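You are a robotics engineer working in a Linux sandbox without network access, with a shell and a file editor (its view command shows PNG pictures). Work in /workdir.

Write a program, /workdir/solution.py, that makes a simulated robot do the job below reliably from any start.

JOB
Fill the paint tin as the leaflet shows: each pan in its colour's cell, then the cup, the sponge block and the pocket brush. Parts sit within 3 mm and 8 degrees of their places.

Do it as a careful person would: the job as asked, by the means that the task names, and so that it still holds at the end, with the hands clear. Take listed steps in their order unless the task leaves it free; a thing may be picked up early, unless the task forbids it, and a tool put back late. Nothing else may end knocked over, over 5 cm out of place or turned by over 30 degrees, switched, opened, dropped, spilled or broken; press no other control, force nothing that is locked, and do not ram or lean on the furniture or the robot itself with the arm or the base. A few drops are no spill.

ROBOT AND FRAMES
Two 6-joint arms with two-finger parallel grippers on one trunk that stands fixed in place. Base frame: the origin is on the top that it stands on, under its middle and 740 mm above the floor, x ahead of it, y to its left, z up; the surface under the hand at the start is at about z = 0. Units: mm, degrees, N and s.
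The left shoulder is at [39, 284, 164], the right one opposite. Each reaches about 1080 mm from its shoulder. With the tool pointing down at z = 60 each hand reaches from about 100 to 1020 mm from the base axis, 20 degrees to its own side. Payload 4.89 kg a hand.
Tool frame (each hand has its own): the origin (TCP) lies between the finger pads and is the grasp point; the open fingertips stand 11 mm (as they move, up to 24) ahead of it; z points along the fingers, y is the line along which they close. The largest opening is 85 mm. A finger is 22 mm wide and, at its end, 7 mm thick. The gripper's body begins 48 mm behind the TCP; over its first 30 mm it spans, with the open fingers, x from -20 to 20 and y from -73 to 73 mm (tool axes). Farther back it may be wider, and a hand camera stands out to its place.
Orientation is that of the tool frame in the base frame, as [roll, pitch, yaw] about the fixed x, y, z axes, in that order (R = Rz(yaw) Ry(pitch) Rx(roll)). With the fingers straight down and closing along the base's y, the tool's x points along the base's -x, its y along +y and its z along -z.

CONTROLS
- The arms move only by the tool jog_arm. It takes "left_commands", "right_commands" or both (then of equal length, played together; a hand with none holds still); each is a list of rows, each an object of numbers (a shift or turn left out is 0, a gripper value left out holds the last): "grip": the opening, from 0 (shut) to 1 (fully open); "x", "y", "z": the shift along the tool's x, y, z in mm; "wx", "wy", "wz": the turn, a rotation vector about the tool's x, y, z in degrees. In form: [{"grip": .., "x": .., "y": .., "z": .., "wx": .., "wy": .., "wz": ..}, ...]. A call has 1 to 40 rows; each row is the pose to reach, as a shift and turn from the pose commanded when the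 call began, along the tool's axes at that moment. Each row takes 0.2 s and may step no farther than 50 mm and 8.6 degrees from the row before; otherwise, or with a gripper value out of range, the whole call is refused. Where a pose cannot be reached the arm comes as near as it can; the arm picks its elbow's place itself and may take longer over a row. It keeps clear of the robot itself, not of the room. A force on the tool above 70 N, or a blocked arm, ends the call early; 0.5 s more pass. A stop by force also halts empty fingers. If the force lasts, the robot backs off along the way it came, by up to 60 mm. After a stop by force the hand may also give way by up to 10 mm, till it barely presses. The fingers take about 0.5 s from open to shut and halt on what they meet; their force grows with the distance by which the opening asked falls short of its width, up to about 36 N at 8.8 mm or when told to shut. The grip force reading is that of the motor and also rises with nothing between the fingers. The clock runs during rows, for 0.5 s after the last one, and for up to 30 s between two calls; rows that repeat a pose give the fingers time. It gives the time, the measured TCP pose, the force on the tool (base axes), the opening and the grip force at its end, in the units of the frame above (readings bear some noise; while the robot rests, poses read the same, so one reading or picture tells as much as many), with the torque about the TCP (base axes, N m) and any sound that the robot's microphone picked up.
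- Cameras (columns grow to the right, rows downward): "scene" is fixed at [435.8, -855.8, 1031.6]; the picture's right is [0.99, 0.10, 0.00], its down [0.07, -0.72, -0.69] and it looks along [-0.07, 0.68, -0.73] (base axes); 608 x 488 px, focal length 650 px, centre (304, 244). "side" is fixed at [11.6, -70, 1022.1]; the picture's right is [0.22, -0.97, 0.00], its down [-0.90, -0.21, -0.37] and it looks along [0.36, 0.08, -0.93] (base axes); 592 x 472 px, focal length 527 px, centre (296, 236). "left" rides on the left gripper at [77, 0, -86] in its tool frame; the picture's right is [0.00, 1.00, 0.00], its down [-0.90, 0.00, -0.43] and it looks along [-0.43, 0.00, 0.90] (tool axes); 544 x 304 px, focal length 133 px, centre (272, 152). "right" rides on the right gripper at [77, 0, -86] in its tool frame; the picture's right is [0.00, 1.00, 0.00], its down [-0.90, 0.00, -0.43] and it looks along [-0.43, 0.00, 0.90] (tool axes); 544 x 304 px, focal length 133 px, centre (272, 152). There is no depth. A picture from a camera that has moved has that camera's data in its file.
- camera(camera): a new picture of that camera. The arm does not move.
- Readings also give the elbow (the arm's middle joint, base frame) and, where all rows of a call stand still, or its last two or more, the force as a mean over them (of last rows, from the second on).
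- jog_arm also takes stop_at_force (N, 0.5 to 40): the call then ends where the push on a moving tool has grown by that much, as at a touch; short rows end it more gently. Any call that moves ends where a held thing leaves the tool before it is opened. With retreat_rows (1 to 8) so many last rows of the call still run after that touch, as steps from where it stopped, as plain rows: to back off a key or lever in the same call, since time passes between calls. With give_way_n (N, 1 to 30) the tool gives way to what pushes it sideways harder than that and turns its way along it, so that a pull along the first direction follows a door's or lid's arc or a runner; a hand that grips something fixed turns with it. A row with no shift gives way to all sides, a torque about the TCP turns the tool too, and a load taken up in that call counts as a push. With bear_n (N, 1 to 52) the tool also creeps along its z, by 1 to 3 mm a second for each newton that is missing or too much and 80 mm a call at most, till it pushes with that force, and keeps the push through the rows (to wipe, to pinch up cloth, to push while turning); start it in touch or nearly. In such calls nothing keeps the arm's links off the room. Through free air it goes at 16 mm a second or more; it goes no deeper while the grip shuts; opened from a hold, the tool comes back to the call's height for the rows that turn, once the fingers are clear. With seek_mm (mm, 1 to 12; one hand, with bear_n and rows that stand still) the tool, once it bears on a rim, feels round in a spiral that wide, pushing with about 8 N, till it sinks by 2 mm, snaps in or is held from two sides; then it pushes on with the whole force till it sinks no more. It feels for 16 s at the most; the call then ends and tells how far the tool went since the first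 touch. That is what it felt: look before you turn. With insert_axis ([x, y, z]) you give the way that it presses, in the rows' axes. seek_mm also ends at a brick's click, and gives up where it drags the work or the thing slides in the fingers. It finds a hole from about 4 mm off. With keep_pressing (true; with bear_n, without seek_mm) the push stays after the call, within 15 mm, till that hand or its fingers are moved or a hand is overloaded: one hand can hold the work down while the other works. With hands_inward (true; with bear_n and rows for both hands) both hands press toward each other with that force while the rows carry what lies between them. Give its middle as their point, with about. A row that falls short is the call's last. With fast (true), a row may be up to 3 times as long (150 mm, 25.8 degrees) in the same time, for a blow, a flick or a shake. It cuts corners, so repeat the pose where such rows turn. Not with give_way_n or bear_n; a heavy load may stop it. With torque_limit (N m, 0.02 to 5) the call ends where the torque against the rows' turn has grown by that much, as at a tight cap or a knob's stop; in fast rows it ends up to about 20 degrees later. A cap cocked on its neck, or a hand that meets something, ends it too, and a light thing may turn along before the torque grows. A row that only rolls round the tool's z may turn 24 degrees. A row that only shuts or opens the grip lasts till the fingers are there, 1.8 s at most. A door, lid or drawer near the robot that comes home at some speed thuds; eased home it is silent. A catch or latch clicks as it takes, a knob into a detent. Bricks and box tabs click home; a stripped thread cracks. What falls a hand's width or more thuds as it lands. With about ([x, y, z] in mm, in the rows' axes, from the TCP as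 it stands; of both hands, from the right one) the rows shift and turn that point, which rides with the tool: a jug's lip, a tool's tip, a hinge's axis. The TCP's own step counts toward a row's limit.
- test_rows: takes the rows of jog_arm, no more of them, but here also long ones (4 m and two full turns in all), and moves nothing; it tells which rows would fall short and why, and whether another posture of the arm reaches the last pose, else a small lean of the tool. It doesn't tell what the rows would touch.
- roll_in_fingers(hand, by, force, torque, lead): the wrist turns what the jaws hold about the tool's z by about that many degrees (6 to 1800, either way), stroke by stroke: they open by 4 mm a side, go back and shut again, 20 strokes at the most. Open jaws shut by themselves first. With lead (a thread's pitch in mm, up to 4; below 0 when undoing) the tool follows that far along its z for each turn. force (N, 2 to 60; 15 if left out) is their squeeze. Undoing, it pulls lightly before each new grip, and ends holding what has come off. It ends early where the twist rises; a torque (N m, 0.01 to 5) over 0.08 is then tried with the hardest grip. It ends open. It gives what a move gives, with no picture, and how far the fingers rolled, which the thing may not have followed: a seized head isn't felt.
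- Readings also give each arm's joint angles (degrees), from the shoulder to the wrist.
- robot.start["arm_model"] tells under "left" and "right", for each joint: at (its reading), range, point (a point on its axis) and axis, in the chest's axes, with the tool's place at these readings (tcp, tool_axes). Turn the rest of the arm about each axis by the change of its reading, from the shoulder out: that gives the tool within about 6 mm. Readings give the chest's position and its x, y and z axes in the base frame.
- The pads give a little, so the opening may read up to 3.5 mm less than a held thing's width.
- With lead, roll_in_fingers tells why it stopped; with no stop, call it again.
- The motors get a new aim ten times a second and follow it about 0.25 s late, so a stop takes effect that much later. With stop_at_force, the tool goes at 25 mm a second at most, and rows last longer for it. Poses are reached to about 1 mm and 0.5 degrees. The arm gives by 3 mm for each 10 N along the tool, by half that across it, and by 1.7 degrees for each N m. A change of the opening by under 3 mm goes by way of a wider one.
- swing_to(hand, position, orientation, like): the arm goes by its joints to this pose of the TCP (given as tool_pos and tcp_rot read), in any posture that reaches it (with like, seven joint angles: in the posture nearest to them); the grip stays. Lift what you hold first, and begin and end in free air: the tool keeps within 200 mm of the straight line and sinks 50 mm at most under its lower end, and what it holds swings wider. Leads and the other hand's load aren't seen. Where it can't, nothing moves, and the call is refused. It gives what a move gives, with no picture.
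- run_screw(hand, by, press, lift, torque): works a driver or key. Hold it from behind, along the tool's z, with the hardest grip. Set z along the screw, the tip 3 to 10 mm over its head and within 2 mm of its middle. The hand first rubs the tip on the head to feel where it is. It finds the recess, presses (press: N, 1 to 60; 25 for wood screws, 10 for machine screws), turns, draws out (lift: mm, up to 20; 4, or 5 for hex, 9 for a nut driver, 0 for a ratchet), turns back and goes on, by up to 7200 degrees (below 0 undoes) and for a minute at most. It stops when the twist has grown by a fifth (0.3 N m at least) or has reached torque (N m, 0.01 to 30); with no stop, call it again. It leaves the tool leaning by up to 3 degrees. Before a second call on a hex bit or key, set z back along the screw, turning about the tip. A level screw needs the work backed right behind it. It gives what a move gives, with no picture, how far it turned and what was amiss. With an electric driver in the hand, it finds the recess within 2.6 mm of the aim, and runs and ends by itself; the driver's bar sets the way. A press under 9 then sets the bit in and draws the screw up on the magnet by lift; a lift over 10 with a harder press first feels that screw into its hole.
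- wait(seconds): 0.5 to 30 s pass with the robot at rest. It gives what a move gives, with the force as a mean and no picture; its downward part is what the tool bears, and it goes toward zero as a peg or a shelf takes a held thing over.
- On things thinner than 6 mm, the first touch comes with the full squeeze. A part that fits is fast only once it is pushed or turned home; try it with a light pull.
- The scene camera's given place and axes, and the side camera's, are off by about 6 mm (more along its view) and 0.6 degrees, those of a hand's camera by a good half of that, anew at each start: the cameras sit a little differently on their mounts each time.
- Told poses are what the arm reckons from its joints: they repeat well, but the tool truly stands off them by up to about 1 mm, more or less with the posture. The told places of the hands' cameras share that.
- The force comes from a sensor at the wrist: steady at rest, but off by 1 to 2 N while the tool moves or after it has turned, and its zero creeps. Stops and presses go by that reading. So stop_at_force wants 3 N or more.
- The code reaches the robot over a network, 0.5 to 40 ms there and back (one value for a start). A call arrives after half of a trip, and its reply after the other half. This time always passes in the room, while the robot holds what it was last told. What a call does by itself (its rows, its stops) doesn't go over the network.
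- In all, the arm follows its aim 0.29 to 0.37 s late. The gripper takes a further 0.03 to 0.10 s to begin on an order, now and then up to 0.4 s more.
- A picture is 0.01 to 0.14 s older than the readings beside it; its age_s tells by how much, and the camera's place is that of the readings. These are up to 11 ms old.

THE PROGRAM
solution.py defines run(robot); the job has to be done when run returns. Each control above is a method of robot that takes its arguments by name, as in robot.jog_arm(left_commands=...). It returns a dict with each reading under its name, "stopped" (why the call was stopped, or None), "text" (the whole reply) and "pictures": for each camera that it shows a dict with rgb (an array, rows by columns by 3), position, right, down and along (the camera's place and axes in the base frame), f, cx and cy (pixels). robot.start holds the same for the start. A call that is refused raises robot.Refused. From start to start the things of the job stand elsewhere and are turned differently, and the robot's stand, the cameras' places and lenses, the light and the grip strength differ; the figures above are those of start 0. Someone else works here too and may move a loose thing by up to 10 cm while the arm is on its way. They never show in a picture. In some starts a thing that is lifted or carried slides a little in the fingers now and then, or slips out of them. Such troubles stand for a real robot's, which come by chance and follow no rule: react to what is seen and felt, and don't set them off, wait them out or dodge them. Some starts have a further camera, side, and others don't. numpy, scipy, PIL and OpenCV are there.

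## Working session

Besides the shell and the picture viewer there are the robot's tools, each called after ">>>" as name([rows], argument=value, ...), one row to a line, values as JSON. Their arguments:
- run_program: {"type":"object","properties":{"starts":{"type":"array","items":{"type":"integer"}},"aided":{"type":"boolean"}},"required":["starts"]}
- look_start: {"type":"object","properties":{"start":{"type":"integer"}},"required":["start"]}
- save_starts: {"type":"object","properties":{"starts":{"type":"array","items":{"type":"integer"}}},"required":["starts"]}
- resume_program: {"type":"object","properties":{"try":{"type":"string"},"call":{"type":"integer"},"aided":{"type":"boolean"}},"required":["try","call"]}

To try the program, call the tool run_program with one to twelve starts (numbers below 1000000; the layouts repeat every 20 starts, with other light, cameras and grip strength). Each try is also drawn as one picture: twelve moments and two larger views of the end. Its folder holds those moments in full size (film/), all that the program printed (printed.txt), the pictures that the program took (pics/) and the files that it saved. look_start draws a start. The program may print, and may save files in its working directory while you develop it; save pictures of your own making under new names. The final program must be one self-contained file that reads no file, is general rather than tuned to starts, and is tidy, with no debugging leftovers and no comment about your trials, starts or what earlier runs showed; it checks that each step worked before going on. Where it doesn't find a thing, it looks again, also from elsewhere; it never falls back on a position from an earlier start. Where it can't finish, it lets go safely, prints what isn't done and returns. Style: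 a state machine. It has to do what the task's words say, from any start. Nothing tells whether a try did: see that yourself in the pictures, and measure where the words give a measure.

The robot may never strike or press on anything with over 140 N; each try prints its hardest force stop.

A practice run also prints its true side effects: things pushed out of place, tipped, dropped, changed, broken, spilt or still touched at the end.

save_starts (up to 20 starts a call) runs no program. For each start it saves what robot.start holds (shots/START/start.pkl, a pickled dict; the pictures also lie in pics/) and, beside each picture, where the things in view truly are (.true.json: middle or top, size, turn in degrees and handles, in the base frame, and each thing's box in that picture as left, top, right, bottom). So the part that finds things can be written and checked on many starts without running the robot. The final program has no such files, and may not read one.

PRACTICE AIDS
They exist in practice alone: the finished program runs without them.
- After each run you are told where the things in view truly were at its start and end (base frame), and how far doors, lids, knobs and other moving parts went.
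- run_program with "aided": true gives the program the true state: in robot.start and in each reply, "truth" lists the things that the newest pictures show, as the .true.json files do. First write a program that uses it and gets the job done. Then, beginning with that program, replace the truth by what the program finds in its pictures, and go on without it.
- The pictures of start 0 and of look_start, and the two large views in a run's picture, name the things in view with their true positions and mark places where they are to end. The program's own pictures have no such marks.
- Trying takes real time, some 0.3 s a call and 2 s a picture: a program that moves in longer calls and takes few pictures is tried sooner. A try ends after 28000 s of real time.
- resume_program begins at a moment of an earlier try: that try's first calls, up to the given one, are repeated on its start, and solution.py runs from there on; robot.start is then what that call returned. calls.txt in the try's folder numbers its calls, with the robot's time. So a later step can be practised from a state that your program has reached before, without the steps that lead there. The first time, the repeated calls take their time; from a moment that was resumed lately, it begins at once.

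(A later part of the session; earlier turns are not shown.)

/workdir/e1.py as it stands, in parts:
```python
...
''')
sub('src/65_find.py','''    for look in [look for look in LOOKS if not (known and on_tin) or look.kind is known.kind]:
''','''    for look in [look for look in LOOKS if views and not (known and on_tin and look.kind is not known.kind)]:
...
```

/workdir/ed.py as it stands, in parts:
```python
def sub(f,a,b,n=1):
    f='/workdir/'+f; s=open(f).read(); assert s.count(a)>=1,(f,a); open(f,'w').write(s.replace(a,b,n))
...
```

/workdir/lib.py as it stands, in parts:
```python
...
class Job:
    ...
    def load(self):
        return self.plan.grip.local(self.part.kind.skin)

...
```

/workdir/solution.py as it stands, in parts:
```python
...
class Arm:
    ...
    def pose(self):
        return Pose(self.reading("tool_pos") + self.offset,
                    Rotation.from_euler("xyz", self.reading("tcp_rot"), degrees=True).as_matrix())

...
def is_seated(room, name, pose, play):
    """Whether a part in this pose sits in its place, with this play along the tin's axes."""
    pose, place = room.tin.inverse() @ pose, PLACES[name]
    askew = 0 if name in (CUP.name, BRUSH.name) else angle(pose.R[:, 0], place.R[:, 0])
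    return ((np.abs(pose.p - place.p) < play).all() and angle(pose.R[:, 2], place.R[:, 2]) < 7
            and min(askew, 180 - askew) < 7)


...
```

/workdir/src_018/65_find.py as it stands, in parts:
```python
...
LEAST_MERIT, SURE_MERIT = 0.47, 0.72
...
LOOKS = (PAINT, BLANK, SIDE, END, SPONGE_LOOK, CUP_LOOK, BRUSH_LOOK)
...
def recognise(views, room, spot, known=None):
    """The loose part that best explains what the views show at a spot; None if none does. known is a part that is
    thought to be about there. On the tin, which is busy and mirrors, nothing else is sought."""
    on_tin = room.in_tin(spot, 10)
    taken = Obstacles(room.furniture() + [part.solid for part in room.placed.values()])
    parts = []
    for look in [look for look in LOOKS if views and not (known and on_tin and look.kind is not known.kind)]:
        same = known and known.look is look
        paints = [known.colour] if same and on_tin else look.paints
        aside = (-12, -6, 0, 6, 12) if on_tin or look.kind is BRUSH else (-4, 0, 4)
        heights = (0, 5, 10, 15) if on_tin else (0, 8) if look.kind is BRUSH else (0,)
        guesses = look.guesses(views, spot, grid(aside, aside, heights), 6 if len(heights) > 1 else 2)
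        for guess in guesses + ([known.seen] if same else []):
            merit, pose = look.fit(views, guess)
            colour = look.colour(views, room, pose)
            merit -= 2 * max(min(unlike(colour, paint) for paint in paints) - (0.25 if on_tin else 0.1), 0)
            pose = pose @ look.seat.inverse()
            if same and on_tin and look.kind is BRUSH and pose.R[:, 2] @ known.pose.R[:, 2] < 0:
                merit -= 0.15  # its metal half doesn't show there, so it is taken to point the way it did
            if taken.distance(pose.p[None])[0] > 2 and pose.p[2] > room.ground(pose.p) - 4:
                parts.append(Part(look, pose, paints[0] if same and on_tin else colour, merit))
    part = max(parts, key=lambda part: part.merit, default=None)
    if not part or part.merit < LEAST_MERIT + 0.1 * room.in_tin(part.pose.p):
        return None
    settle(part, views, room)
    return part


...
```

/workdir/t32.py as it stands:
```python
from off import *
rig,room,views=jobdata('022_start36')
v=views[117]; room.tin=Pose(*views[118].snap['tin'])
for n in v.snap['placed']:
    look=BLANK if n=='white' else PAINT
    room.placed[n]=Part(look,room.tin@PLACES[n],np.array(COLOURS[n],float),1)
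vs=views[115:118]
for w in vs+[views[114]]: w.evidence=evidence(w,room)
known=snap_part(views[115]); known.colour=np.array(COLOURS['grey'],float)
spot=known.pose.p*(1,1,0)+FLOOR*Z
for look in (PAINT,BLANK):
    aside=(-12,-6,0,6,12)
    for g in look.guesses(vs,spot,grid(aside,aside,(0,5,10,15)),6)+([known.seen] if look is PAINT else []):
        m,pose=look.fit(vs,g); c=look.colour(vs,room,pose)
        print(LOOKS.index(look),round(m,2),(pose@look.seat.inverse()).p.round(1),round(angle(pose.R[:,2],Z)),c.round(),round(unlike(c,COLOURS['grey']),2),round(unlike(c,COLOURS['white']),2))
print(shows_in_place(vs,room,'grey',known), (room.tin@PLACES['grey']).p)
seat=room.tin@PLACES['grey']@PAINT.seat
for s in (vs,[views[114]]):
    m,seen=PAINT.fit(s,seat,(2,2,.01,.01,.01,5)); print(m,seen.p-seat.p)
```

```bash
cd /workdir && python3 - <<'E'
from ed import *
sub('src/65_find.py','''    part = max(parts, key=lambda part: part.merit, default=None)
    if not part or part.merit < LEAST_MERIT''','''    likelier = known.look if known and on_tin else None  # gloss there can make the grey paint look like a blank face
    part = max(parts, key=lambda part: part.merit + 0.06 * (part.look is likelier), default=None)
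    if not part or part.merit < LEAST_MERIT''')
E
python3 build.py && cat >> t32.py <<'E'
p=recognise(vs,room,spot,known); print(LOOKS.index(p.look),p.pose.p,p.tilt,p.flat,is_seated(room,'grey',p.pose,2.1))
E
python3 t32.py | tail -1; awk 'length>120' solution.py | wc -l; grep -n "note(\|# dev\|truth\|pickle\|open(" solution.py; python3 -m pyflakes solution.py 2>/dev/null; cat src/60_room.py src/70_grips.py | grep -v "note("
```

```text
0 [263.11844592 -11.93062671  20.50456877] 0.0002381324541294436 True True
0
# ---------------------------------------------------------------------------------------------------------------------
# What stands on the table, and the ways between it
# ---------------------------------------------------------------------------------------------------------------------

AMPLE = 8.0  # a clearance that needs no more care


def ball_gap(a, b):
    return (np.linalg.norm(a[:, None, :3] - b[None, :, :3], axis=2) - a[:, None, 3] - b[None, :, 3]).min()


def within(points, xs, ys, margin=0):
    return (np.abs(points[..., :2] - (np.mean(xs), np.mean(ys))) < (np.ptp(xs) / 2 + margin,
                                                                     np.ptp(ys) / 2 + margin)).all(-1)


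def placed_balls(pose, local):
    return np.column_stack([pose.world(local[:, :3]), local[:, 3]])


class Room:
    """All that is known about the table."""

    def __init__(self):
        self.tin = self.leaflet = None
        self.rests = []  # the blocks on which the brush lay
        self.loose = []  # the parts that aren't in their places yet
        self.placed = {}  # those that are, by name

    def follow_tin(self, views, part=None, shifts=(-2.5, 0, 2.5)):
        """The tin has some play between its stops: takes its pose from views, in which a part may hide some of it.
        It is sought at these shifts; views that show little more than the cells' walls are misled by any but 0."""
        solids = [Solid(part.pose, part.kind.half + 3)] if part else []
        solids += [placed.solid for placed in self.placed.values()]
        changes = []
        for view in (view.without([solid.corners() for solid in solids]) for view in views):
            guesses = [self.tin.shifted(shift) for shift in grid(shifts, shifts, (0,))]
            sightings = list(filter(None, (sight_tin(view, guess) for guess in guesses)))
            if sightings:
                seen, _ = max(sightings, key=lambda sighting: agreement(sighting[0], sighting[1:]))
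                changes.append(np.r_[seen.p - self.tin.p, turn_of(seen.R @ self.tin.R.T)])
        if changes:
            self.tin = self.tin.nudged(np.median(changes, 0) * (1, 1, 0, 0, 0, 0.5))
            for name, placed in self.placed.items():
                placed.pose = self.tin @ PLACES[name]

    def in_tin(self, points, margin=0):
        return within(self.tin.local(points), TIN_X, TIN_Y, margin)

    def ground(self, points):
        """The height of the table, the mat or the tin's floor under these points."""
        return np.where(self.in_tin(points), FLOOR, MAT_TOP * within(self.tin.local(points), MAT_X, MAT_Y))

    def furniture(self):
        """The table, the robot's mast, the leaflet and the wall behind it."""
        solids = [block(Pose(), (-2000, 2000), (-2000, 2000), (-100, 0)),
                  block(Pose(), (-60, 60), (-60, 60), (0, 1100), round=True)]
        if self.leaflet:
            wall = self.leaflet.p[0] + 200
            solids += leaflet_solids(self.leaflet) + [block(Pose(), (wall, wall + 100), (-2000, 2000), (0, 2000))]
        return solids

    def fixtures(self):
        return [block(self.tin, MAT_X, MAT_Y, (-10, MAT_TOP))] + tin_solids(self.tin) + self.rests if self.tin else []

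    def solids(self, without=None):
        parts = self.loose + list(self.placed.values())
        return self.furniture() + self.fixtures() + [part.solid for part in parts if part is not without]


class Space:
    """The room that one arm has, with the other one at a given pose and, if so, one part left out."""

    def __init__(self, room, arm, without=None, other_at=None):
        self.arm = arm
        self.all, self.furniture = Obstacles(room.solids(without)), Obstacles(room.furniture())
        other = arm.rig.other(arm)
        pose = other_at or other.pose
        posture = other.posture(pose)
        self.other = placed_balls(pose, np.vstack([hand_shape(FULL_OPENING)[1], balls((0, 0, 0), 55)]))
        if posture:
            self.other = np.vstack([self.other, posture.wrist, posture.links, posture.stand])

    def fingers(self, pose, opening):
        return self.all.distance(pose.world(hand_shape(opening)[0]), AMPLE).min()

    def body(self, pose, opening):
        """The clearance of the arm and the hand behind the fingers, less an allowance for their rough model."""
        posture = self.arm.posture(pose)
        if posture is None or abs(posture.twist) > TWIST_LIMIT:
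            return -np.inf
        hand = placed_balls(pose, hand_shape(opening)[1])
        limbs = np.vstack([posture.wrist, posture.links[3:]])
        front = np.vstack([hand, posture.wrist, placed_balls(pose, balls((0, 0, 0), 45))])
        return min((self.all.distance(hand[:, :3], 60) - hand[:, 3]).min() - 2,
                   (self.furniture.distance(limbs[:, :3], 90) - limbs[:, 3]).min() - 15,
                   ball_gap(front, posture.stand) - 32, ball_gap(front, posture.links[:7]) - 25,
                   ball_gap(hand, posture.links[10:]) - 2,
                   ball_gap(np.vstack([front, limbs]), self.other) - 10, AMPLE)

    def clearance(self, pose, opening, load=None):
        """Of the whole arm; load is a held part's skin in the tool frame."""
        gap = min(self.body(pose, opening), self.fingers(pose, opening))
        return gap if load is None else min(gap, self.all.distance(pose.world(load), AMPLE).min())

    def ways(self, goal, opening, load=None):
        """Clear ways from where the arm is to the goal, the low and short ones first."""
        start = self.arm.aim
        need = min(self.clearance(start, opening, load), self.clearance(goal, opening, load), AMPLE - 1) - 1

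        def raised(pose, height):
            return pose.shifted(max(height - pose.p[2], 0) * Z)

        halfway = self.arm.between(start, goal, step=np.linalg.norm(goal.p - start.p) / 1.5 + 1, turn_step=360)[0]
        outward = unit((halfway.p - self.arm.base) * (1, 1, 0))
        detours = [None, -80 * X, 100 * outward, 100 * X, -160 * X, 220 * outward]
        low = min(start.p[2], goal.p[2])
        for detour, lift in itertools.product(detours, (0, 15, 40, 80, 140, 220, 300)):
            middle = [] if detour is None else [raised(halfway.shifted(detour), low + lift)]
            for way in ([raised(start, low + lift), *middle, raised(goal, low + lift), goal], [*middle, goal]):
                way = [p for p, before in zip(way, [start] + way) if max(before.gap(p)) > 1e-6] or [goal]
                if all(self.clearance(pose, opening, load) >= need for pose in self.arm.way(way, step=14)):
                    yield way

    def way_to(self, goal, opening=None, load=None):
        """A clear way that the robot can go while the fingers go to the opening; None if there is none."""
        widest = self.arm.opening if opening is None else max(opening, self.arm.opening)
        return next(filter(self.arm.reaches, itertools.islice(self.ways(goal, widest, load), 12)), None)

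    def travel(self, goal, opening=None, settle=0):
        way = self.way_to(goal, opening)
        if not way:
            raise Trouble(f"no clear way for the {self.arm.side} arm")
        self.arm.go(way, opening=opening, settle=settle)

    def viewpoints(self, eye, target, opening):
        """Clear poses that put the camera at eye with the target well in its picture, the easiest first."""
        poses = []
        for lean, yaw in itertools.product((0, 20, -20, 40), np.arange(0, 360, 30)):
            axes = turn(yaw * Z) @ self.arm.level @ turn(-lean * Y)
            ahead, aside, down = axes.T @ (target - eye) * (-1, 1, 1)
            if max(20 - 0.4 * down, -0.17 * down) < ahead < 0.62 * down and abs(aside) < 1.1 * down:
                pose = Pose(eye - axes @ CAMERA_IN_TOOL, axes)
                posture = self.arm.posture(pose)
                if posture:
                    poses.append((abs(posture.twist - self.arm.twist) + 8 * abs(lean), pose))
        for _, pose in sorted(poses, key=lambda entry: entry[0]):
            if self.clearance(pose, opening) >= AMPLE - 1:
                yield pose


# ---------------------------------------------------------------------------------------------------------------------
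# Grips
# ---------------------------------------------------------------------------------------------------------------------

HOVER = 46.0  # nothing on the mat or in the tin stands as high
STEEPEST = 56.0  # the tool's greatest lean at a grip
BRUSH_DEPTH = 4.0  # how far the fingertips reach past the brush's axis
MARGINS = (1.4, 0.3)  # the fingers' clearance: the usual one, and the least
PLAYS = (14, 9, 5)  # how much wider than a part they open to take it


@dataclass
class Plan:
    """One move of a part: straight to its place in the tin, or else to a free spot, the right way up."""
    arm: Arm
    grip: Pose  # the tool in the part's frame
    width: float
    taking: float  # the opening on the way down to the part
    leaving: float  # the opening that lets it go
    goal: Pose  # the part's pose at the end
    final: bool

    @property
    def depth(self):
        return self.grip.p @ self.grip.R[:, 2] + tip_reach(self.width)


def way_up(tool):
    """The most upward direction along the pads."""
    return unit(Z - tool.R[2, 1] * tool.R[:, 1])


def hover(tool, opening, load=None):
    """The pose drawn back along the pads till the fingers and what they hold are above everything."""
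    points = hand_shape(opening)[0] if load is None else np.vstack([hand_shape(opening)[0], load])
    up = way_up(tool)
    return tool.shifted(max(HOVER - tool.world(points)[:, 2].min(), 24) / up[2] * up)


def grip_axes(part):
    """The ways to hold a part from above: the tool's axes in its frame, and the width between the pads."""
    kind = part.kind
    closings = circle_edges(np.zeros(3), 1, 12)[0] if kind.round else [X, -X, Y, -Y, Z, -Z]
    for closing in closings:
        for approach in turn(np.outer(np.arange(0, 360, 7.5), closing)) @ (X if closing[2] else Z):
            if angle(part.pose.R @ approach, -Z) <= STEEPEST and abs(part.pose.R[2] @ closing) < 0.65:
                yield np.column_stack([np.cross(closing, approach), closing, approach]), 2 * kind.extent(closing)


def grip_pose(axes, width, depth):
    """The tool in a part's frame, with the fingertips that far past the part's middle."""
    return Pose((depth - tip_reach(width)) * axes[:, 2], axes)


def stroke_is_clear(space, tool, openings, margin):
    """Whether the hand can come down to a pose, and open and shut there."""
    up = way_up(tool)
    poses = [tool.shifted(height * up) for height in (0, 5, 11, 18)] + [hover(tool, max(openings))]
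    return (all(space.fingers(tool, opening) >= margin for opening in openings)
            and all(space.fingers(pose, max(openings)) >= margin for pose in poses[1:])
            and all(space.body(pose, max(openings)) >= margin for pose in poses[::2]))


def places(room, name):
    """The poses in which a part sits right in the tin. The brush is let go just over its cradles, since the rows of
    pans leave the fingers no room to open between them."""
    place = room.tin @ PLACES[name]
    if name == BRUSH.name:
        return [place.shifted((FLOOR + 2 * PAN.half[2] + 1.2 + BRUSH_DEPTH - place.p[2]) * Z)]
    return [place @ Pose(R=turn(yaw * Z)) for yaw in np.arange(0, 360, 30 if name == CUP.name else 180)]


def free_spots(room, rig, part):
    """Spots on the mat with room all round and in easy reach, the nearest to the part first."""
    points = room.tin.world(grid(np.arange(-25, 160, 15), np.arange(-315, 316, 15), (MAT_TOP + 12,)))
    others = [solid for solid in room.solids(part) if solid.corners()[:, 2].max() > MAT_TOP + 1]
    roominess = Obstacles(others).distance(points, 25 + 2 * part.kind.half.max())
    cramped = sum(np.maximum(340 - np.linalg.norm((points - arm.base)[:, :2], axis=1), 0) for arm in rig.arms)
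    order = np.argsort(np.linalg.norm(points - part.pose.p, axis=1) - 12 * roominess + 4 * cramped)
    chosen = []
    for point in points[order][roominess[order] > part.kind.half.max() + 10]:
        if all(np.linalg.norm(point - other) > 70 for other in chosen):
            chosen.append(point)
    return [point * (1, 1, 0) + MAT_TOP * Z for point in chosen[:5]]


def stances(kind, pose):
    """The axes, but for a turn about the vertical, in which to put down a part that lies in this pose: upright, or
    half way there, or else on the face on which it lies."""
    up = np.eye(3)[np.abs(pose.R[2]).argmax()] * np.sign(pose.R[2])
    same = turn(angle(up, Z) * (unit(np.cross(up, Z)) if up[2] == 0 else Y))
    if kind is BRUSH or up[2] > 0:
        return [same]
    return [np.eye(3), same] if up[2] == 0 else [turn(90 * Y), turn(-90 * Y), same]


def leads_on(spaces, kind, pose):
    """Whether a part that is put down in this pose needs no further roll, or an arm has room for the next one."""
    rolls = stances(kind, pose)[:-1]
    for stance, sign, space in itertools.product(rolls, (1, -1), spaces):
        approach, closing = -unit(pose.R[2] + stance[2]), sign * unit(np.cross(pose.R[2], stance[2]))
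        width = 2 * kind.extent(closing)
        grip = grip_pose(np.column_stack([np.cross(closing, approach), closing, approach]), width, -3)
        if stroke_is_clear(space, pose @ grip, (width, width + PLAYS[1]), MARGINS[0]):
            return True
    return not rolls


def on_spots(spots, kind, stance):
    return [Pose(spot + kind.extent(stance[2]) * Z, turn(yaw * Z) @ stance)
            for spot in spots for yaw in np.arange(0, 360, 30)]


def strain(arm, tool):
    """How awkward a pose is for an arm."""
    posture = arm.posture(tool)
    if posture is None or abs(posture.twist) > TWIST_LIMIT:
        return np.inf
    lean = angle(tool.R[:, 2], -Z)
    return (lean + lean ** 2 / 50 + 15 * abs(tool.R[2, 1]) + 0.04 * abs(posture.twist)
            + 0.02 * abs(tool.p[1] - arm.base[1]))


def plans(room, rig, part, name):
    """The moves that bring a part nearer to its place, the best first."""
    spaces = {arm: Space(room, arm, part, rig.other(arm).park) for arm in rig.arms}
    spots = free_spots(room, rig, part)
    rounds = [(False, on_spots(spots, part.kind, stance), margin)
              for margin in MARGINS for stance in stances(part.kind, part.pose)]
    if name and (part.kind is BRUSH or part.upright):
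        rounds = [(True, places(room, name), margin) for margin in MARGINS] + rounds
    for final, goals, margin in rounds:
        goals = [goal for goal in goals if leads_on(spaces.values(), part.kind, goal)]
        options = []
        for arm, (axes, width) in itertools.product(rig.arms, grip_axes(part) if goals else ()):
            lean = angle(goals[0].R @ axes[:, 2], -Z)
            if lean <= (8 if final else STEEPEST) and abs(goals[0].R[2] @ axes[:, 1]) < 0.1:
                cost = strain(arm, part.pose @ grip_pose(axes, width, 0)) + lean ** 2 / (6 if final else 40)
                options.append((cost + 4 * (part.kind is PAN and width < 25), arm, axes, width))
        found = []
        for cost, arm, axes, width in sorted(options, key=lambda option: option[0]) + [(np.inf, None, None, None)]:
            found.sort(key=lambda entry: entry[0])
            while found and found[0][0] <= cost:
                yield found.pop(0)[1]
            plan = cost < np.inf and plan_with(spaces[arm], part, axes, width, goals, final, margin)
            if plan:
                found.append((cost + 4 * max(2 - plan.depth, 0) + (width + PLAYS[0] - plan.taking), plan))


def plan_with(space, part, axes, width, goals, final, margin):
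    """The move, if there is one, with this arm and these axes of the tool: as deep a grip as there is room for."""
    leaving = width + (4 if final else 8)
    middle = grip_pose(axes, width, 0)
    if space.body(part.pose @ middle, width) < margin - 3:
        return None
    goals = sorted(goals, key=lambda goal: strain(space.arm, goal @ middle) + 0.2 * np.linalg.norm(goal.p - goals[0].p))
    goals = list(itertools.islice((goal for goal in goals if space.body(goal @ middle, leaving) >= margin), 4))
    depths = (BRUSH_DEPTH,) if part.kind is BRUSH else (4, 3, 2, 1, 0) + (-1.5, -3) * (not final)
    for depth, play in itertools.product(depths if goals else (), PLAYS):
        grip = grip_pose(axes, width, depth)
        if stroke_is_clear(space, part.pose @ grip, (width, width + play), margin):
            for goal in goals:
                if stroke_is_clear(space, goal @ grip, (width, leaving), margin):
                    return Plan(space.arm, grip, width, width + play, leaving, goal, final)
    return None
```

>>> run_program(starts=[201,229,251,277,298], aided=false)

```text
start 201: the program ran to its end; ended at 1612 s after 1548 calls; force stops 0; side effects: none; picture: runs/023_start201/film.png
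truly, at the start (base frame, mm): white paint pan middle [268.0, -170.0, 17.0], turned -120.0 degrees; yellow paint pan middle [479.0, 282.0, 17.0], turned -174.0 degrees; orange paint pan middle [193.0, -161.0, 10.0], turned 10.0 degrees; red paint pan middle [359.0, 140.0, 17.0], turned -8.0 degrees; pink paint pan middle [491.0, -358.0, 17.0], turned -24.0 degrees; purple paint pan middle [531.0, 278.0, 8.0], turned -126.0 degrees; blue paint pan middle [431.0, -198.0, 17.0], turned -2.0 degrees; teal paint pan middle [393.0, 189.0, 17.0], turned -32.0 degrees; green paint pan middle [239.0, -241.0, 17.0], turned 12.0 degrees; brown paint pan middle [426.0, 399.0, 8.0], turned 143.0 degrees; grey paint pan middle [493.0, -238.0, 17.0], turned -38.0 degrees; black paint pan middle [317.0, 165.0, 17.0], turned -63.0 degrees; small water cup middle [350.0, -301.0, 20.0], turned -21.0 degrees; sponge block middle [338.0, -194.0, 18.0], turned 120.0 degrees; pocket brush middle [390.0, 309.0, 23.0], turned 90.0 degrees; leaflet middle [621.0, 24.0, 133.0], turned -87.0 degrees
truly, at the end (base frame, mm): white paint pan middle [319.0, 86.0, 21.0], turned -90.0 degrees; yellow paint pan middle [320.0, 62.0, 21.0], turned -90.0 degrees; orange paint pan middle [319.0, 38.0, 21.0], turned -90.0 degrees; red paint pan middle [359.0, 140.0, 17.0], turned -8.0 degrees; pink paint pan middle [319.0, -11.0, 21.0], turned 90.0 degrees; purple paint pan middle [320.0, -35.0, 21.0], turned -90.0 degrees; blue paint pan middle [261.0, 86.0, 21.0], turned 90.0 degrees; teal paint pan middle [262.0, 61.0, 21.0], turned -90.0 degrees; green paint pan middle [261.0, 38.0, 21.0], turned 90.0 degrees; brown paint pan middle [262.0, 14.0, 21.0], turned 90.0 degrees; grey paint pan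 middle [261.0, -11.0, 21.0], turned -90.0 degrees; black paint pan middle [262.0, -34.0, 21.0], turned -90.0 degrees; small water cup middle [322.0, -78.0, 24.0], turned 83.0 degrees; sponge block middle [260.0, -79.0, 22.0], turned -89.0 degrees; pocket brush middle [291.0, 26.0, 27.0], turned 0.0 degrees; leaflet middle [621.0, 24.0, 133.0], turned -87.0 degrees
truly, parts that move: paint tin lid turns from 0 (shut) to 180 (open) degrees: 180 at the start, 180 to 180 on the way, 180 at the end
pick (red): the fingers met something on the way down
pick (red): the fingers met something on the way down
pick (red): the fingers met something on the way down
pick (red): the fingers met something on the way down
pick (red): the fingers met something on the way down
pick (red): the fingers met something on the way down
pick (red): the fingers met something on the way down
pick (red): the fingers met something on the way down
pick (red): the fingers met something on the way down
pick (red): the fingers met something on the way down
pick (red): the fingers met something on the way down
pick (red): the fingers met something on the way down
pick (red): the fingers met something on the way down
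pick (red): the fingers met something on the way down
pick (red): the fingers met something on the way down
pick (red): the fingers met something on the way down
pick (red): the fingers met something on the way down
pick (red): the fingers met something on the way down
pick (red): the fingers met something on the way down
pick (red): the fingers met something on the way down
Not in place: red

start 229: the program ran to its end; ended at 768 s after 691 calls; force stops 0; side effects: none; picture: runs/023_start229/film.png
truly, at the start (base frame, mm): white paint pan middle [312.0, -369.0, 8.0], turned 32.0 degrees; yellow paint pan middle [519.0, 287.0, 8.0], turned 173.0 degrees; orange paint pan middle [366.0, -286.0, 17.0], turned -84.0 degrees; red paint pan middle [284.0, 276.0, 17.0], turned -100.0 degrees; pink paint pan middle [398.0, -171.0, 17.0], turned -32.0 degrees; purple paint pan middle [432.0, 240.0, 17.0], turned -124.0 degrees; blue paint pan middle [533.0, -227.0, 8.0], turned -176.0 degrees; teal paint pan middle [384.0, 186.0, 17.0], turned -174.0 degrees; green paint pan middle [281.0, -285.0, 17.0], turned -136.0 degrees; brown paint pan middle [398.0, 409.0, 17.0], turned -120.0 degrees; grey paint pan middle [360.0, -100.0, 17.0], turned 32.0 degrees; black paint pan middle [334.0, 315.0, 17.0], turned -112.0 degrees; small water cup middle [429.0, -322.0, 16.0], turned -71.0 degrees; sponge block middle [283.0, -125.0, 18.0], turned 163.0 degrees; pocket brush middle [390.0, 359.0, 23.0], turned 90.0 degrees; leaflet middle [625.0, 28.0, 133.0], turned -89.0 degrees
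truly, at the end (base frame, mm): white paint pan middle [320.0, 136.0, 21.0], turned 89.0 degrees; yellow paint pan middle [320.0, 112.0, 21.0], turned 90.0 degrees; orange paint pan middle [320.0, 89.0, 21.0], turned 90.0 degrees; red paint pan middle [320.0, 64.0, 21.0], turned 90.0 degrees; pink paint pan middle [320.0, 41.0, 21.0], turned -90.0 degrees; purple paint pan middle [320.0, 17.0, 21.0], turned 90.0 degrees; blue paint pan middle [262.0, 136.0, 21.0], turned -90.0 degrees; teal paint pan middle [262.0, 113.0, 21.0], turned -90.0 degrees; green paint pan middle [262.0, 89.0, 21.0], turned -90.0 degrees; brown paint pan middle [262.0, 65.0, 21.0], turned 90.0 degrees; grey paint pan middle [262.0, 41.0, 21.0], turned 90.0 degrees; black paint pan middle [262.0, 17.0, 21.0], turned 90.0 degrees; small water cup middle [322.0, -28.0, 24.0], turned 115.0 degrees; sponge block middle [260.0, -27.0, 22.0], turned -90.0 degrees; pocket brush middle [291.0, 76.0, 27.0], turned 0.0 degrees; leaflet middle [625.0, 28.0, 133.0], turned -89.0 degrees
truly, parts that move: paint tin lid turns from 0 (shut) to 180 (open) degrees: 180 at the start, 180 to 180 on the way, 180 at the end
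carry (brown): the fingers are 19.6 mm apart and don't hold it
The tin is filled.

start 251: the program ran to its end; ended at 724 s after 664 calls; force stops 0; side effects: none; picture: runs/023_start251/film.png
truly, at the start (base frame, mm): white paint pan middle [430.0, -225.0, 17.0], turned -151.0 degrees; yellow paint pan middle [487.0, 436.0, 17.0], turned 96.0 degrees; orange paint pan middle [403.0, -89.0, 17.0], turned 22.0 degrees; red paint pan middle [398.0, 316.0, 17.0], turned -153.0 degrees; pink paint pan middle [310.0, -246.0, 17.0], turned 93.0 degrees; purple paint pan middle [255.0, 413.0, 17.0], turned -91.0 degrees; blue paint pan middle [354.0, -45.0, 17.0], turned 40.0 degrees; teal paint pan middle [427.0, 448.0, 17.0], turned -7.0 degrees; green paint pan middle [446.0, -308.0, 8.0], turned 135.0 degrees; brown paint pan middle [480.0, 249.0, 17.0], turned 152.0 degrees; grey paint pan middle [484.0, -31.0, 17.0], turned 100.0 degrees; black paint pan middle [225.0, 337.0, 17.0], turned 105.0 degrees; small water cup middle [452.0, -156.0, 20.0], turned -177.0 degrees; sponge block middle [386.0, -162.0, 18.0], turned 94.0 degrees; pocket brush middle [390.0, 409.0, 23.0], turned 90.0 degrees; leaflet middle [617.0, 107.0, 133.0], turned -91.0 degrees
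truly, at the end (base frame, mm): white paint pan middle [320.0, 186.0, 21.0], turned -90.0 degrees; yellow paint pan middle [320.0, 161.0, 21.0], turned 90.0 degrees; orange paint pan middle [320.0, 137.0, 21.0], turned 90.0 degrees; red paint pan middle [319.0, 113.0, 21.0], turned 90.0 degrees; pink paint pan middle [320.0, 89.0, 21.0], turned 90.0 degrees; purple paint pan middle [319.0, 65.0, 21.0], turned -90.0 degrees; blue paint pan middle [262.0, 186.0, 21.0], turned 90.0 degrees; teal paint pan middle [262.0, 162.0, 21.0], turned -90.0 degrees; green paint pan middle [262.0, 137.0, 21.0], turned -90.0 degrees; brown paint pan middle [261.0, 113.0, 21.0], turned 90.0 degrees; grey paint pan middle [262.0, 90.0, 21.0], turned 90.0 degrees; black paint pan middle [262.0, 65.0, 21.0], turned 90.0 degrees; small water cup middle [322.0, 21.0, 24.0], turned -130.0 degrees; sponge block middle [259.0, 22.0, 22.0], turned 90.0 degrees; pocket brush middle [291.0, 125.0, 27.0], turned 0.0 degrees; leaflet middle [617.0, 107.0, 133.0], turned -91.0 degrees
truly, parts that move: paint tin lid turns from 0 (shut) to 180 (open) degrees: 180 at the start, 180 to 180 on the way, 180 at the end
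The tin is filled.

start 277: the program ran to its end; ended at 762 s after 677 calls; force stops 0; side effects: none; picture: runs/023_start277/film.png
truly, at the start (base frame, mm): white paint pan middle [333.0, -436.0, 8.0], turned 106.0 degrees; yellow paint pan middle [224.0, 159.0, 17.0], turned 104.0 degrees; orange paint pan middle [228.0, -204.0, 17.0], turned 43.0 degrees; red paint pan middle [285.0, 288.0, 17.0], turned 40.0 degrees; pink paint pan middle [353.0, -210.0, 17.0], turned -153.0 degrees; purple paint pan middle [569.0, 242.0, 8.0], turned -92.0 degrees; blue paint pan middle [463.0, -159.0, 17.0], turned 108.0 degrees; teal paint pan middle [380.0, 378.0, 8.0], turned -105.0 degrees; green paint pan middle [386.0, -293.0, 17.0], turned 58.0 degrees; brown paint pan middle [345.0, 207.0, 17.0], turned -70.0 degrees; grey paint pan middle [272.0, -242.0, 17.0], turned -18.0 degrees; black paint pan middle [222.0, 208.0, 17.0], turned -54.0 degrees; small water cup middle [472.0, -372.0, 16.0], turned 81.0 degrees; sponge block middle [324.0, -345.0, 18.0], turned -157.0 degrees; pocket brush middle [390.0, 309.0, 23.0], turned 90.0 degrees; leaflet middle [621.0, -29.0, 133.0], turned -89.0 degrees
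truly, at the end (base frame, mm): white paint pan middle [320.0, 86.0, 21.0], turned -90.0 degrees; yellow paint pan middle [320.0, 62.0, 21.0], turned 91.0 degrees; orange paint pan middle [320.0, 38.0, 21.0], turned 90.0 degrees; red paint pan middle [319.0, 14.0, 21.0], turned -90.0 degrees; pink paint pan middle [320.0, -9.0, 21.0], turned -90.0 degrees; purple paint pan middle [320.0, -34.0, 21.0], turned -90.0 degrees; blue paint pan middle [261.0, 87.0, 21.0], turned -90.0 degrees; teal paint pan middle [261.0, 62.0, 21.0], turned -90.0 degrees; green paint pan middle [261.0, 39.0, 21.0], turned 90.0 degrees; brown paint pan middle [261.0, 14.0, 21.0], turned -90.0 degrees; grey paint pan middle [262.0, -10.0, 21.0], turned -90.0 degrees; black paint pan middle [262.0, -34.0, 21.0], turned -90.0 degrees; small water cup middle [322.0, -78.0, 24.0], turned -81.0 degrees; sponge block middle [260.0, -78.0, 22.0], turned -90.0 degrees; pocket brush middle [290.0, 26.0, 27.0], turned 0.0 degrees
truly, parts that move: paint tin lid turns from 0 (shut) to 180 (open) degrees: 180 at the start, 180 to 180 on the way, 180 at the end
The tin is filled.

start 298: the program ran to its end; ended at 714 s after 630 calls; force stops 0; side effects: none; picture: runs/023_start298/film.png
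truly, at the start (base frame, mm): white paint pan middle [248.0, -202.0, 17.0], turned 70.0 degrees; yellow paint pan middle [233.0, 172.0, 17.0], turned -51.0 degrees; orange paint pan middle [414.0, -259.0, 17.0], turned 6.0 degrees; red paint pan middle [369.0, 409.0, 8.0], turned -36.0 degrees; pink paint pan middle [439.0, -130.0, 17.0], turned 101.0 degrees; purple paint pan middle [428.0, 359.0, 17.0], turned -18.0 degrees; blue paint pan middle [243.0, -324.0, 17.0], turned -167.0 degrees; teal paint pan middle [217.0, 301.0, 17.0], turned 72.0 degrees; green paint pan middle [171.0, -159.0, 17.0], turned 21.0 degrees; brown paint pan middle [521.0, 287.0, 8.0], turned -14.0 degrees; grey paint pan middle [398.0, -146.0, 17.0], turned -171.0 degrees; black paint pan middle [168.0, 154.0, 17.0], turned 160.0 degrees; small water cup middle [304.0, -429.0, 11.0], turned 21.0 degrees; sponge block middle [365.0, -404.0, 9.0], turned -93.0 degrees; pocket brush middle [340.0, 309.0, 23.0], turned 90.0 degrees; leaflet middle [570.0, 0.0, 133.0], turned -90.0 degrees
truly, at the end (base frame, mm): white paint pan middle [269.0, 86.0, 21.0], turned 90.0 degrees; yellow paint pan middle [269.0, 62.0, 21.0], turned -90.0 degrees; orange paint pan middle [269.0, 38.0, 21.0], turned 89.0 degrees; red paint pan middle [269.0, 14.0, 21.0], turned -90.0 degrees; pink paint pan middle [269.0, -10.0, 21.0], turned -90.0 degrees; purple paint pan middle [269.0, -34.0, 21.0], turned -90.0 degrees; blue paint pan middle [211.0, 86.0, 21.0], turned 90.0 degrees; teal paint pan middle [211.0, 63.0, 21.0], turned -90.0 degrees; green paint pan middle [211.0, 39.0, 21.0], turned 90.0 degrees; brown paint pan middle [211.0, 15.0, 21.0], turned -90.0 degrees; grey paint pan middle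 [211.0, -10.0, 21.0], turned 90.0 degrees; black paint pan middle [211.0, -34.0, 21.0], turned 90.0 degrees; small water cup middle [270.0, -78.0, 24.0], turned 142.0 degrees; sponge block middle [209.0, -78.0, 22.0], turned 90.0 degrees; pocket brush middle [240.0, 28.0, 27.0], turned -1.0 degrees; leaflet middle [570.0, 0.0, 133.0], turned -90.0 degrees
truly, parts that move: paint tin lid turns from 0 (shut) to 180 (open) degrees: 180 at the start, 180 to 180 on the way, 180 at the end
put_down (pink): the fingers are 20.3 mm apart and don't hold it
The tin is filled.
```

```bash
cd /workdir; cp solution.py clean_023.py; ls runs/023_start201/pics | wc -l; awk '{print $1,$2,$4}' runs/023_start201/calls.txt | sed -n 200,290p | tr '\n' ';'; ls runs/023_start201/pics | sed -n 100,140p | tr '\n' ' '
```

```text
782
200 224.6 camera;201 225.5 jog_arm;202 226.9 jog_arm;203 228.7 jog_arm;204 229.9 jog_arm;205 231.4 jog_arm;206 231.4 test_rows;207 234.7 jog_arm;208 234.7 camera;209 235.6 jog_arm;210 237.2 jog_arm;211 238.9 jog_arm;212 240.3 jog_arm;213 242.2 jog_arm;214 243.6 jog_arm;215 243.6 camera;216 243.7 test_rows;217 245.5 jog_arm;218 245.5 camera;219 245.7 test_rows;220 249.2 jog_arm;221 249.2 camera;222 249.3 test_rows;223 250.9 jog_arm;224 250.9 camera;225 251.0 test_rows;226 252.4 jog_arm;227 252.5 camera;228 253.1 test_rows;229 253.1 test_rows;230 254.2 jog_arm;231 254.2 camera;232 255.1 jog_arm;233 256.7 jog_arm;234 258.6 jog_arm;235 259.8 jog_arm;236 261.2 jog_arm;237 261.3 test_rows;238 264.9 jog_arm;239 264.9 camera;240 265.8 jog_arm;241 267.4 jog_arm;242 269.0 jog_arm;243 270.4 jog_arm;244 272.1 jog_arm;245 273.5 jog_arm;246 273.5 camera;247 273.6 test_rows;248 275.4 jog_arm;249 275.4 camera;250 275.6 test_rows;251 278.9 jog_arm;252 278.9 camera;253 279.0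 test_rows;254 281.6 jog_arm;255 281.6 camera;256 281.7 test_rows;257 285.1 jog_arm;258 285.2 camera;259 285.7 test_rows;260 285.8 test_rows;261 289.2 jog_arm;262 289.2 camera;263 290.1 jog_arm;264 291.8 jog_arm;265 293.6 jog_arm;266 294.8 jog_arm;267 296.2 jog_arm;268 296.3 test_rows;269 298.1 jog_arm;270 299.9 jog_arm;271 301.7 jog_arm;272 303.0 jog_arm;273 304.6 jog_arm;274 304.6 test_rows;275 306.1 jog_arm;276 306.1 camera;277 306.1 test_rows;278 307.8 jog_arm;279 307.8 camera;280 307.9 test_rows;281 311.3 jog_arm;282 311.4 camera;283 312.0 test_rows;284 312.0 test_rows;285 313.5 jog_arm;286 313.5 camera;287 314.4 jog_arm;288 316.0 jog_arm;289 317.9 jog_arm;290 319.1 jog_arm;1062_left.png 1066_left.json 1066_left.png 1075_right.json 1075_right.png 1078_right.json 1078_right.png 1081_right.json 1081_right.png 1084_right.json 1084_right.png 1089_left.json 1089_left.png 108_left.json 108_left.png 1092_left.json 1092_left.png 1095_left.json 1095_left.png 1099_left.json 1099_left.png 1109_right.json 1109_right.png 1112_right.json 1112_right.png 1115_right.json 1115_right.png 1118_right.json 1118_right.png 1123_left.json 1123_left.png 1126_left.json 1126_left.png 1129_left.json 1129_left.png 1132_left.json 1132_left.png 1135_left.json 1135_left.png 1138_left.json 1138_left.png 
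```

View /workdir/runs/023_start201/film.png

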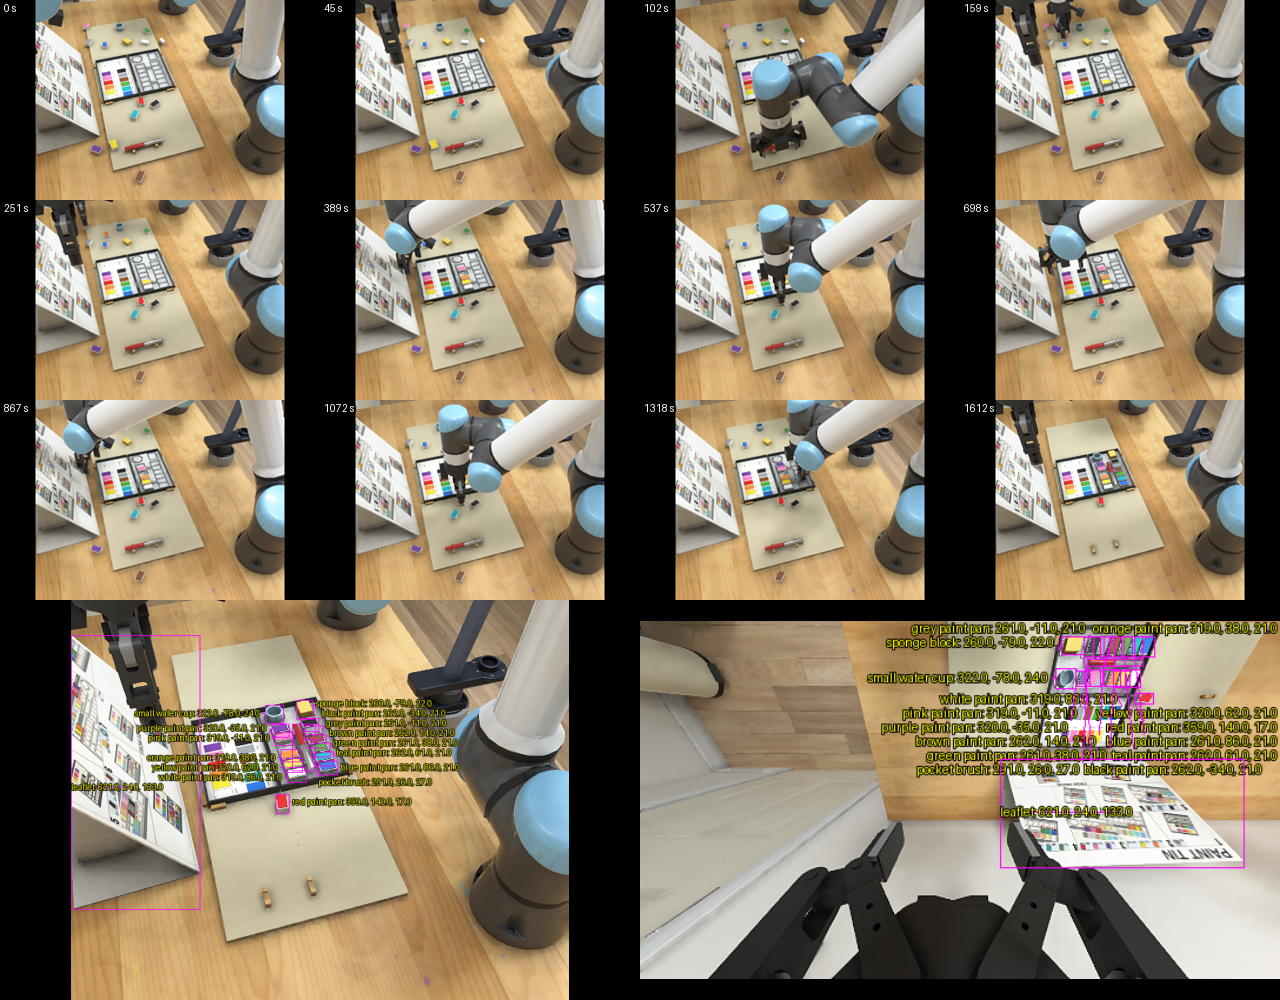

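```bash
cd /workdir && awk '{print $1,$2,$4}' runs/023_start201/calls.txt | sed -n 340,480p | tr '\n' ';'; python3 - <<'E'
import glob,json,re,numpy as np
fs=sorted(glob.glob('/workdir/runs/023_start201/pics/*.json'),key=lambda f:int(re.findall(r'(\d+)_',f.split('/')[-1])[0]))
print()
print(json.load(open(fs[10])).keys())
for f in fs:
    n=int(f.split('/')[-1].split('_')[0])
    if 340<=n<=480:
        j=json.load(open(f)); print(f.split('/')[-1],np.round(j['position']),np.round(j['along'],2))
E
```

```text
340 371.7 test_rows;341 373.2 jog_arm;342 373.2 camera;343 373.3 test_rows;344 375.9 jog_arm;345 375.9 camera;346 376.8 test_rows;347 379.4 jog_arm;348 379.5 test_rows;349 383.7 jog_arm;350 383.7 camera;351 383.8 test_rows;352 385.2 jog_arm;353 385.3 camera;354 385.4 test_rows;355 388.8 jog_arm;356 388.8 camera;357 389.7 test_rows;358 392.3 jog_arm;359 392.3 camera;360 392.4 test_rows;361 394.1 jog_arm;362 394.1 camera;363 394.2 test_rows;364 395.8 jog_arm;365 395.8 camera;366 395.9 test_rows;367 399.4 jog_arm;368 399.4 camera;369 401.9 test_rows;370 403.2 jog_arm;371 403.2 camera;372 403.3 test_rows;373 404.9 jog_arm;374 404.9 camera;375 405.1 test_rows;376 408.5 jog_arm;377 408.5 camera;378 410.5 test_rows;379 410.6 test_rows;380 413.8 jog_arm;381 413.8 camera;382 414.8 jog_arm;383 416.2 jog_arm;384 417.9 jog_arm;385 419.1 jog_arm;386 419.2 test_rows;387 421.8 jog_arm;388 421.9 test_rows;389 424.9 jog_arm;390 424.9 camera;391 425.1 test_rows;392 427.7 jog_arm;393 427.8 test_rows;394 431.2 jog_arm;395 431.2 camera;396 431.3 test_rows;397 433.2 jog_arm;398 433.2 camera;399 433.3 test_rows;400 434.9 jog_arm;401 435.0 camera;402 435.1 test_rows;403 438.5 jog_arm;404 438.5 camera;405 441.2 test_rows;406 443.0 jog_arm;407 443.1 camera;408 443.1 test_rows;409 444.8 jog_arm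;410 444.8 camera;411 444.9 test_rows;412 446.3 jog_arm;413 446.4 camera;414 448.4 test_rows;415 448.4 test_rows;416 449.4 jog_arm;417 449.5 camera;418 450.4 jog_arm;419 451.8 jog_arm;420 453.6 jog_arm;421 454.8 jog_arm;422 454.9 test_rows;423 457.6 jog_arm;424 457.7 test_rows;425 460.7 jog_arm;426 460.7 camera;427 460.9 test_rows;428 464.3 jog_arm;429 464.3 camera;430 464.4 test_rows;431 465.8 jog_arm;432 465.9 camera;433 466.0 test_rows;434 468.6 jog_arm;435 468.6 camera;436 469.5 test_rows;437 472.1 jog_arm;438 472.1 camera;439 472.2 test_rows;440 473.7 jog_arm;441 473.7 camera;442 473.8 test_rows;443 476.4 jog_arm;444 476.5 camera;445 477.4 test_rows;446 480.0 jog_arm;447 480.1 camera;448 480.2 test_rows;449 481.6 jog_arm;450 481.6 camera;451 481.7 test_rows;452 484.4 jog_arm;453 484.4 camera;454 485.3 test_rows;455 488.1 jog_arm;456 488.2 test_rows;457 490.9 jog_arm;458 490.9 camera;459 491.0 test_rows;460 492.6 jog_arm;461 492.6 camera;462 492.7 test_rows;463 494.2 jog_arm;464 494.2 camera;465 496.2 test_rows;466 496.3 test_rows;467 497.5 jog_arm;468 497.5 camera;469 498.4 jog_arm;470 499.9 jog_arm;471 501.6 jog_arm;472 502.8 jog_arm;473 502.8 test_rows;474 505.5 jog_arm;475 505.5 test_rows;476 508.6 jog_arm;477 508.6 camera;478 508.7 test_rows;479 511.3 jog_arm;480 511.4 test_rows;
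dict_keys(['position', 'right', 'down', 'along', 'f', 'cx', 'cy', 'age_s'])
340_right.json [324.   0. 291.] [ 0.43  0.   -0.9 ]
345_left.json [352.  71. 158.] [ 0.43 -0.   -0.9 ]
348_left.json [370. 210. 159.] [ 0.44 -0.   -0.9 ]
351_left.json [430. 131. 159.] [-0.   -0.43 -0.9 ]
356_left.json [284. 151. 153.] [ 0.43 -0.06 -0.9 ]
365_right.json [322.   0. 291.] [ 0.43  0.   -0.9 ]
368_right.json [482. -64. 175.] [ 0.   -0.43 -0.9 ]
371_right.json [393. -12. 175.] [ 0.   -0.43 -0.9 ]
375_right.json [ 394. -117.  175.] [ 0.37 -0.21 -0.9 ]
378_right.json [401. -59. 175.] [-0.   -0.43 -0.9 ]
381_right.json [310.  -7. 175.] [ 0.   -0.43 -0.9 ]
384_right.json [ 311. -111.  174.] [ 0.38 -0.21 -0.9 ]
389_left.json [511.  68. 175.] [-0.22 -0.37 -0.9 ]
392_left.json [421. 119. 175.] [-0.21 -0.37 -0.9 ]
396_left.json [422.  15. 175.] [ 0.37 -0.21 -0.9 ]
399_left.json [450. 141. 215.] [ 0.   -0.43 -0.9 ]
402_left.json [360. 230. 215.] [-0.   -0.43 -0.9 ]
405_left.json [270. 140. 215.] [-0.   -0.43 -0.9 ]
408_left.json [360.  50. 214.] [ 0.43  0.   -0.9 ]
411_left.json [351.  71. 161.] [ 0.43  0.   -0.9 ]
414_left.json [370. 210. 160.] [ 0.43 -0.   -0.9 ]
417_left.json [430. 130. 160.] [ 0.   -0.43 -0.91]
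422_left.json [284. 151. 154.] [ 0.43 -0.06 -0.9 ]
431_right.json [324.   1. 291.] [ 0.43 -0.   -0.9 ]
436_left.json [450. 139. 215.] [ 0.   -0.43 -0.9 ]
440_left.json [360. 230. 215.] [-0.   -0.43 -0.9 ]
443_left.json [270. 140. 215.] [ 0.   -0.43 -0.9 ]
446_left.json [360.  51. 215.] [ 0.43 -0.   -0.9 ]
449_left.json [371. 210. 160.] [ 0.43 -0.   -0.9 ]
452_left.json [351.  70. 159.] [ 0.43  0.   -0.9 ]
455_left.json [291. 150. 160.] [ 0.43 -0.   -0.9 ]
459_left.json [284. 151. 154.] [ 0.43 -0.05 -0.9 ]
469_right.json [323.   0. 291.] [ 0.43 -0.   -0.9 ]
472_right.json [477. -65. 174.] [-0.   -0.43 -0.9 ]
475_right.json [388. -13. 174.] [ 0.   -0.43 -0.9 ]
478_right.json [ 388. -117.  175.] [ 0.37 -0.21 -0.9 ]
```

```bash
cd /workdir && python3 - <<'E'
import cv2,numpy as np
d='runs/023_start201/pics/'
ims=[cv2.imread(d+n+'.png') for n in ('356_left','345_left','348_left','351_left')]
ims=[cv2.resize(im[0:220,162:382],None,fx=2.8,fy=2.8,interpolation=cv2.INTER_CUBIC) for im in ims]
cv2.imwrite('v/a.png',np.vstack([np.hstack(ims[:2]),np.hstack(ims[2:])]))
E
ls runs/*start1/ runs/*start21/ 2>/dev/null | head -30; for f in runs/*start21/notes.txt runs/*start1/notes.txt; do echo $f; grep -n -A7 "INSPECT red" $f | cut -c1-170; done
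```

```text
runs/002_start1/:
pics

runs/003_start1/:
calls.txt
film
film.png
log.pkl
pics
printed.txt
solution.py

runs/004_start1/:
calls.txt
film
film.png
log.pkl
pics
printed.txt
solution.py

runs/005_start1/:
calls.txt
film
film.png
pics
printed.txt
solution.py

runs/006_start1/:
runs/*start21/notes.txt
runs/*start1/notes.txtgrep: runs/*start21/notes.txt: No such file or directory
grep: runs/*start1/notes.txt: No such file or directory
```

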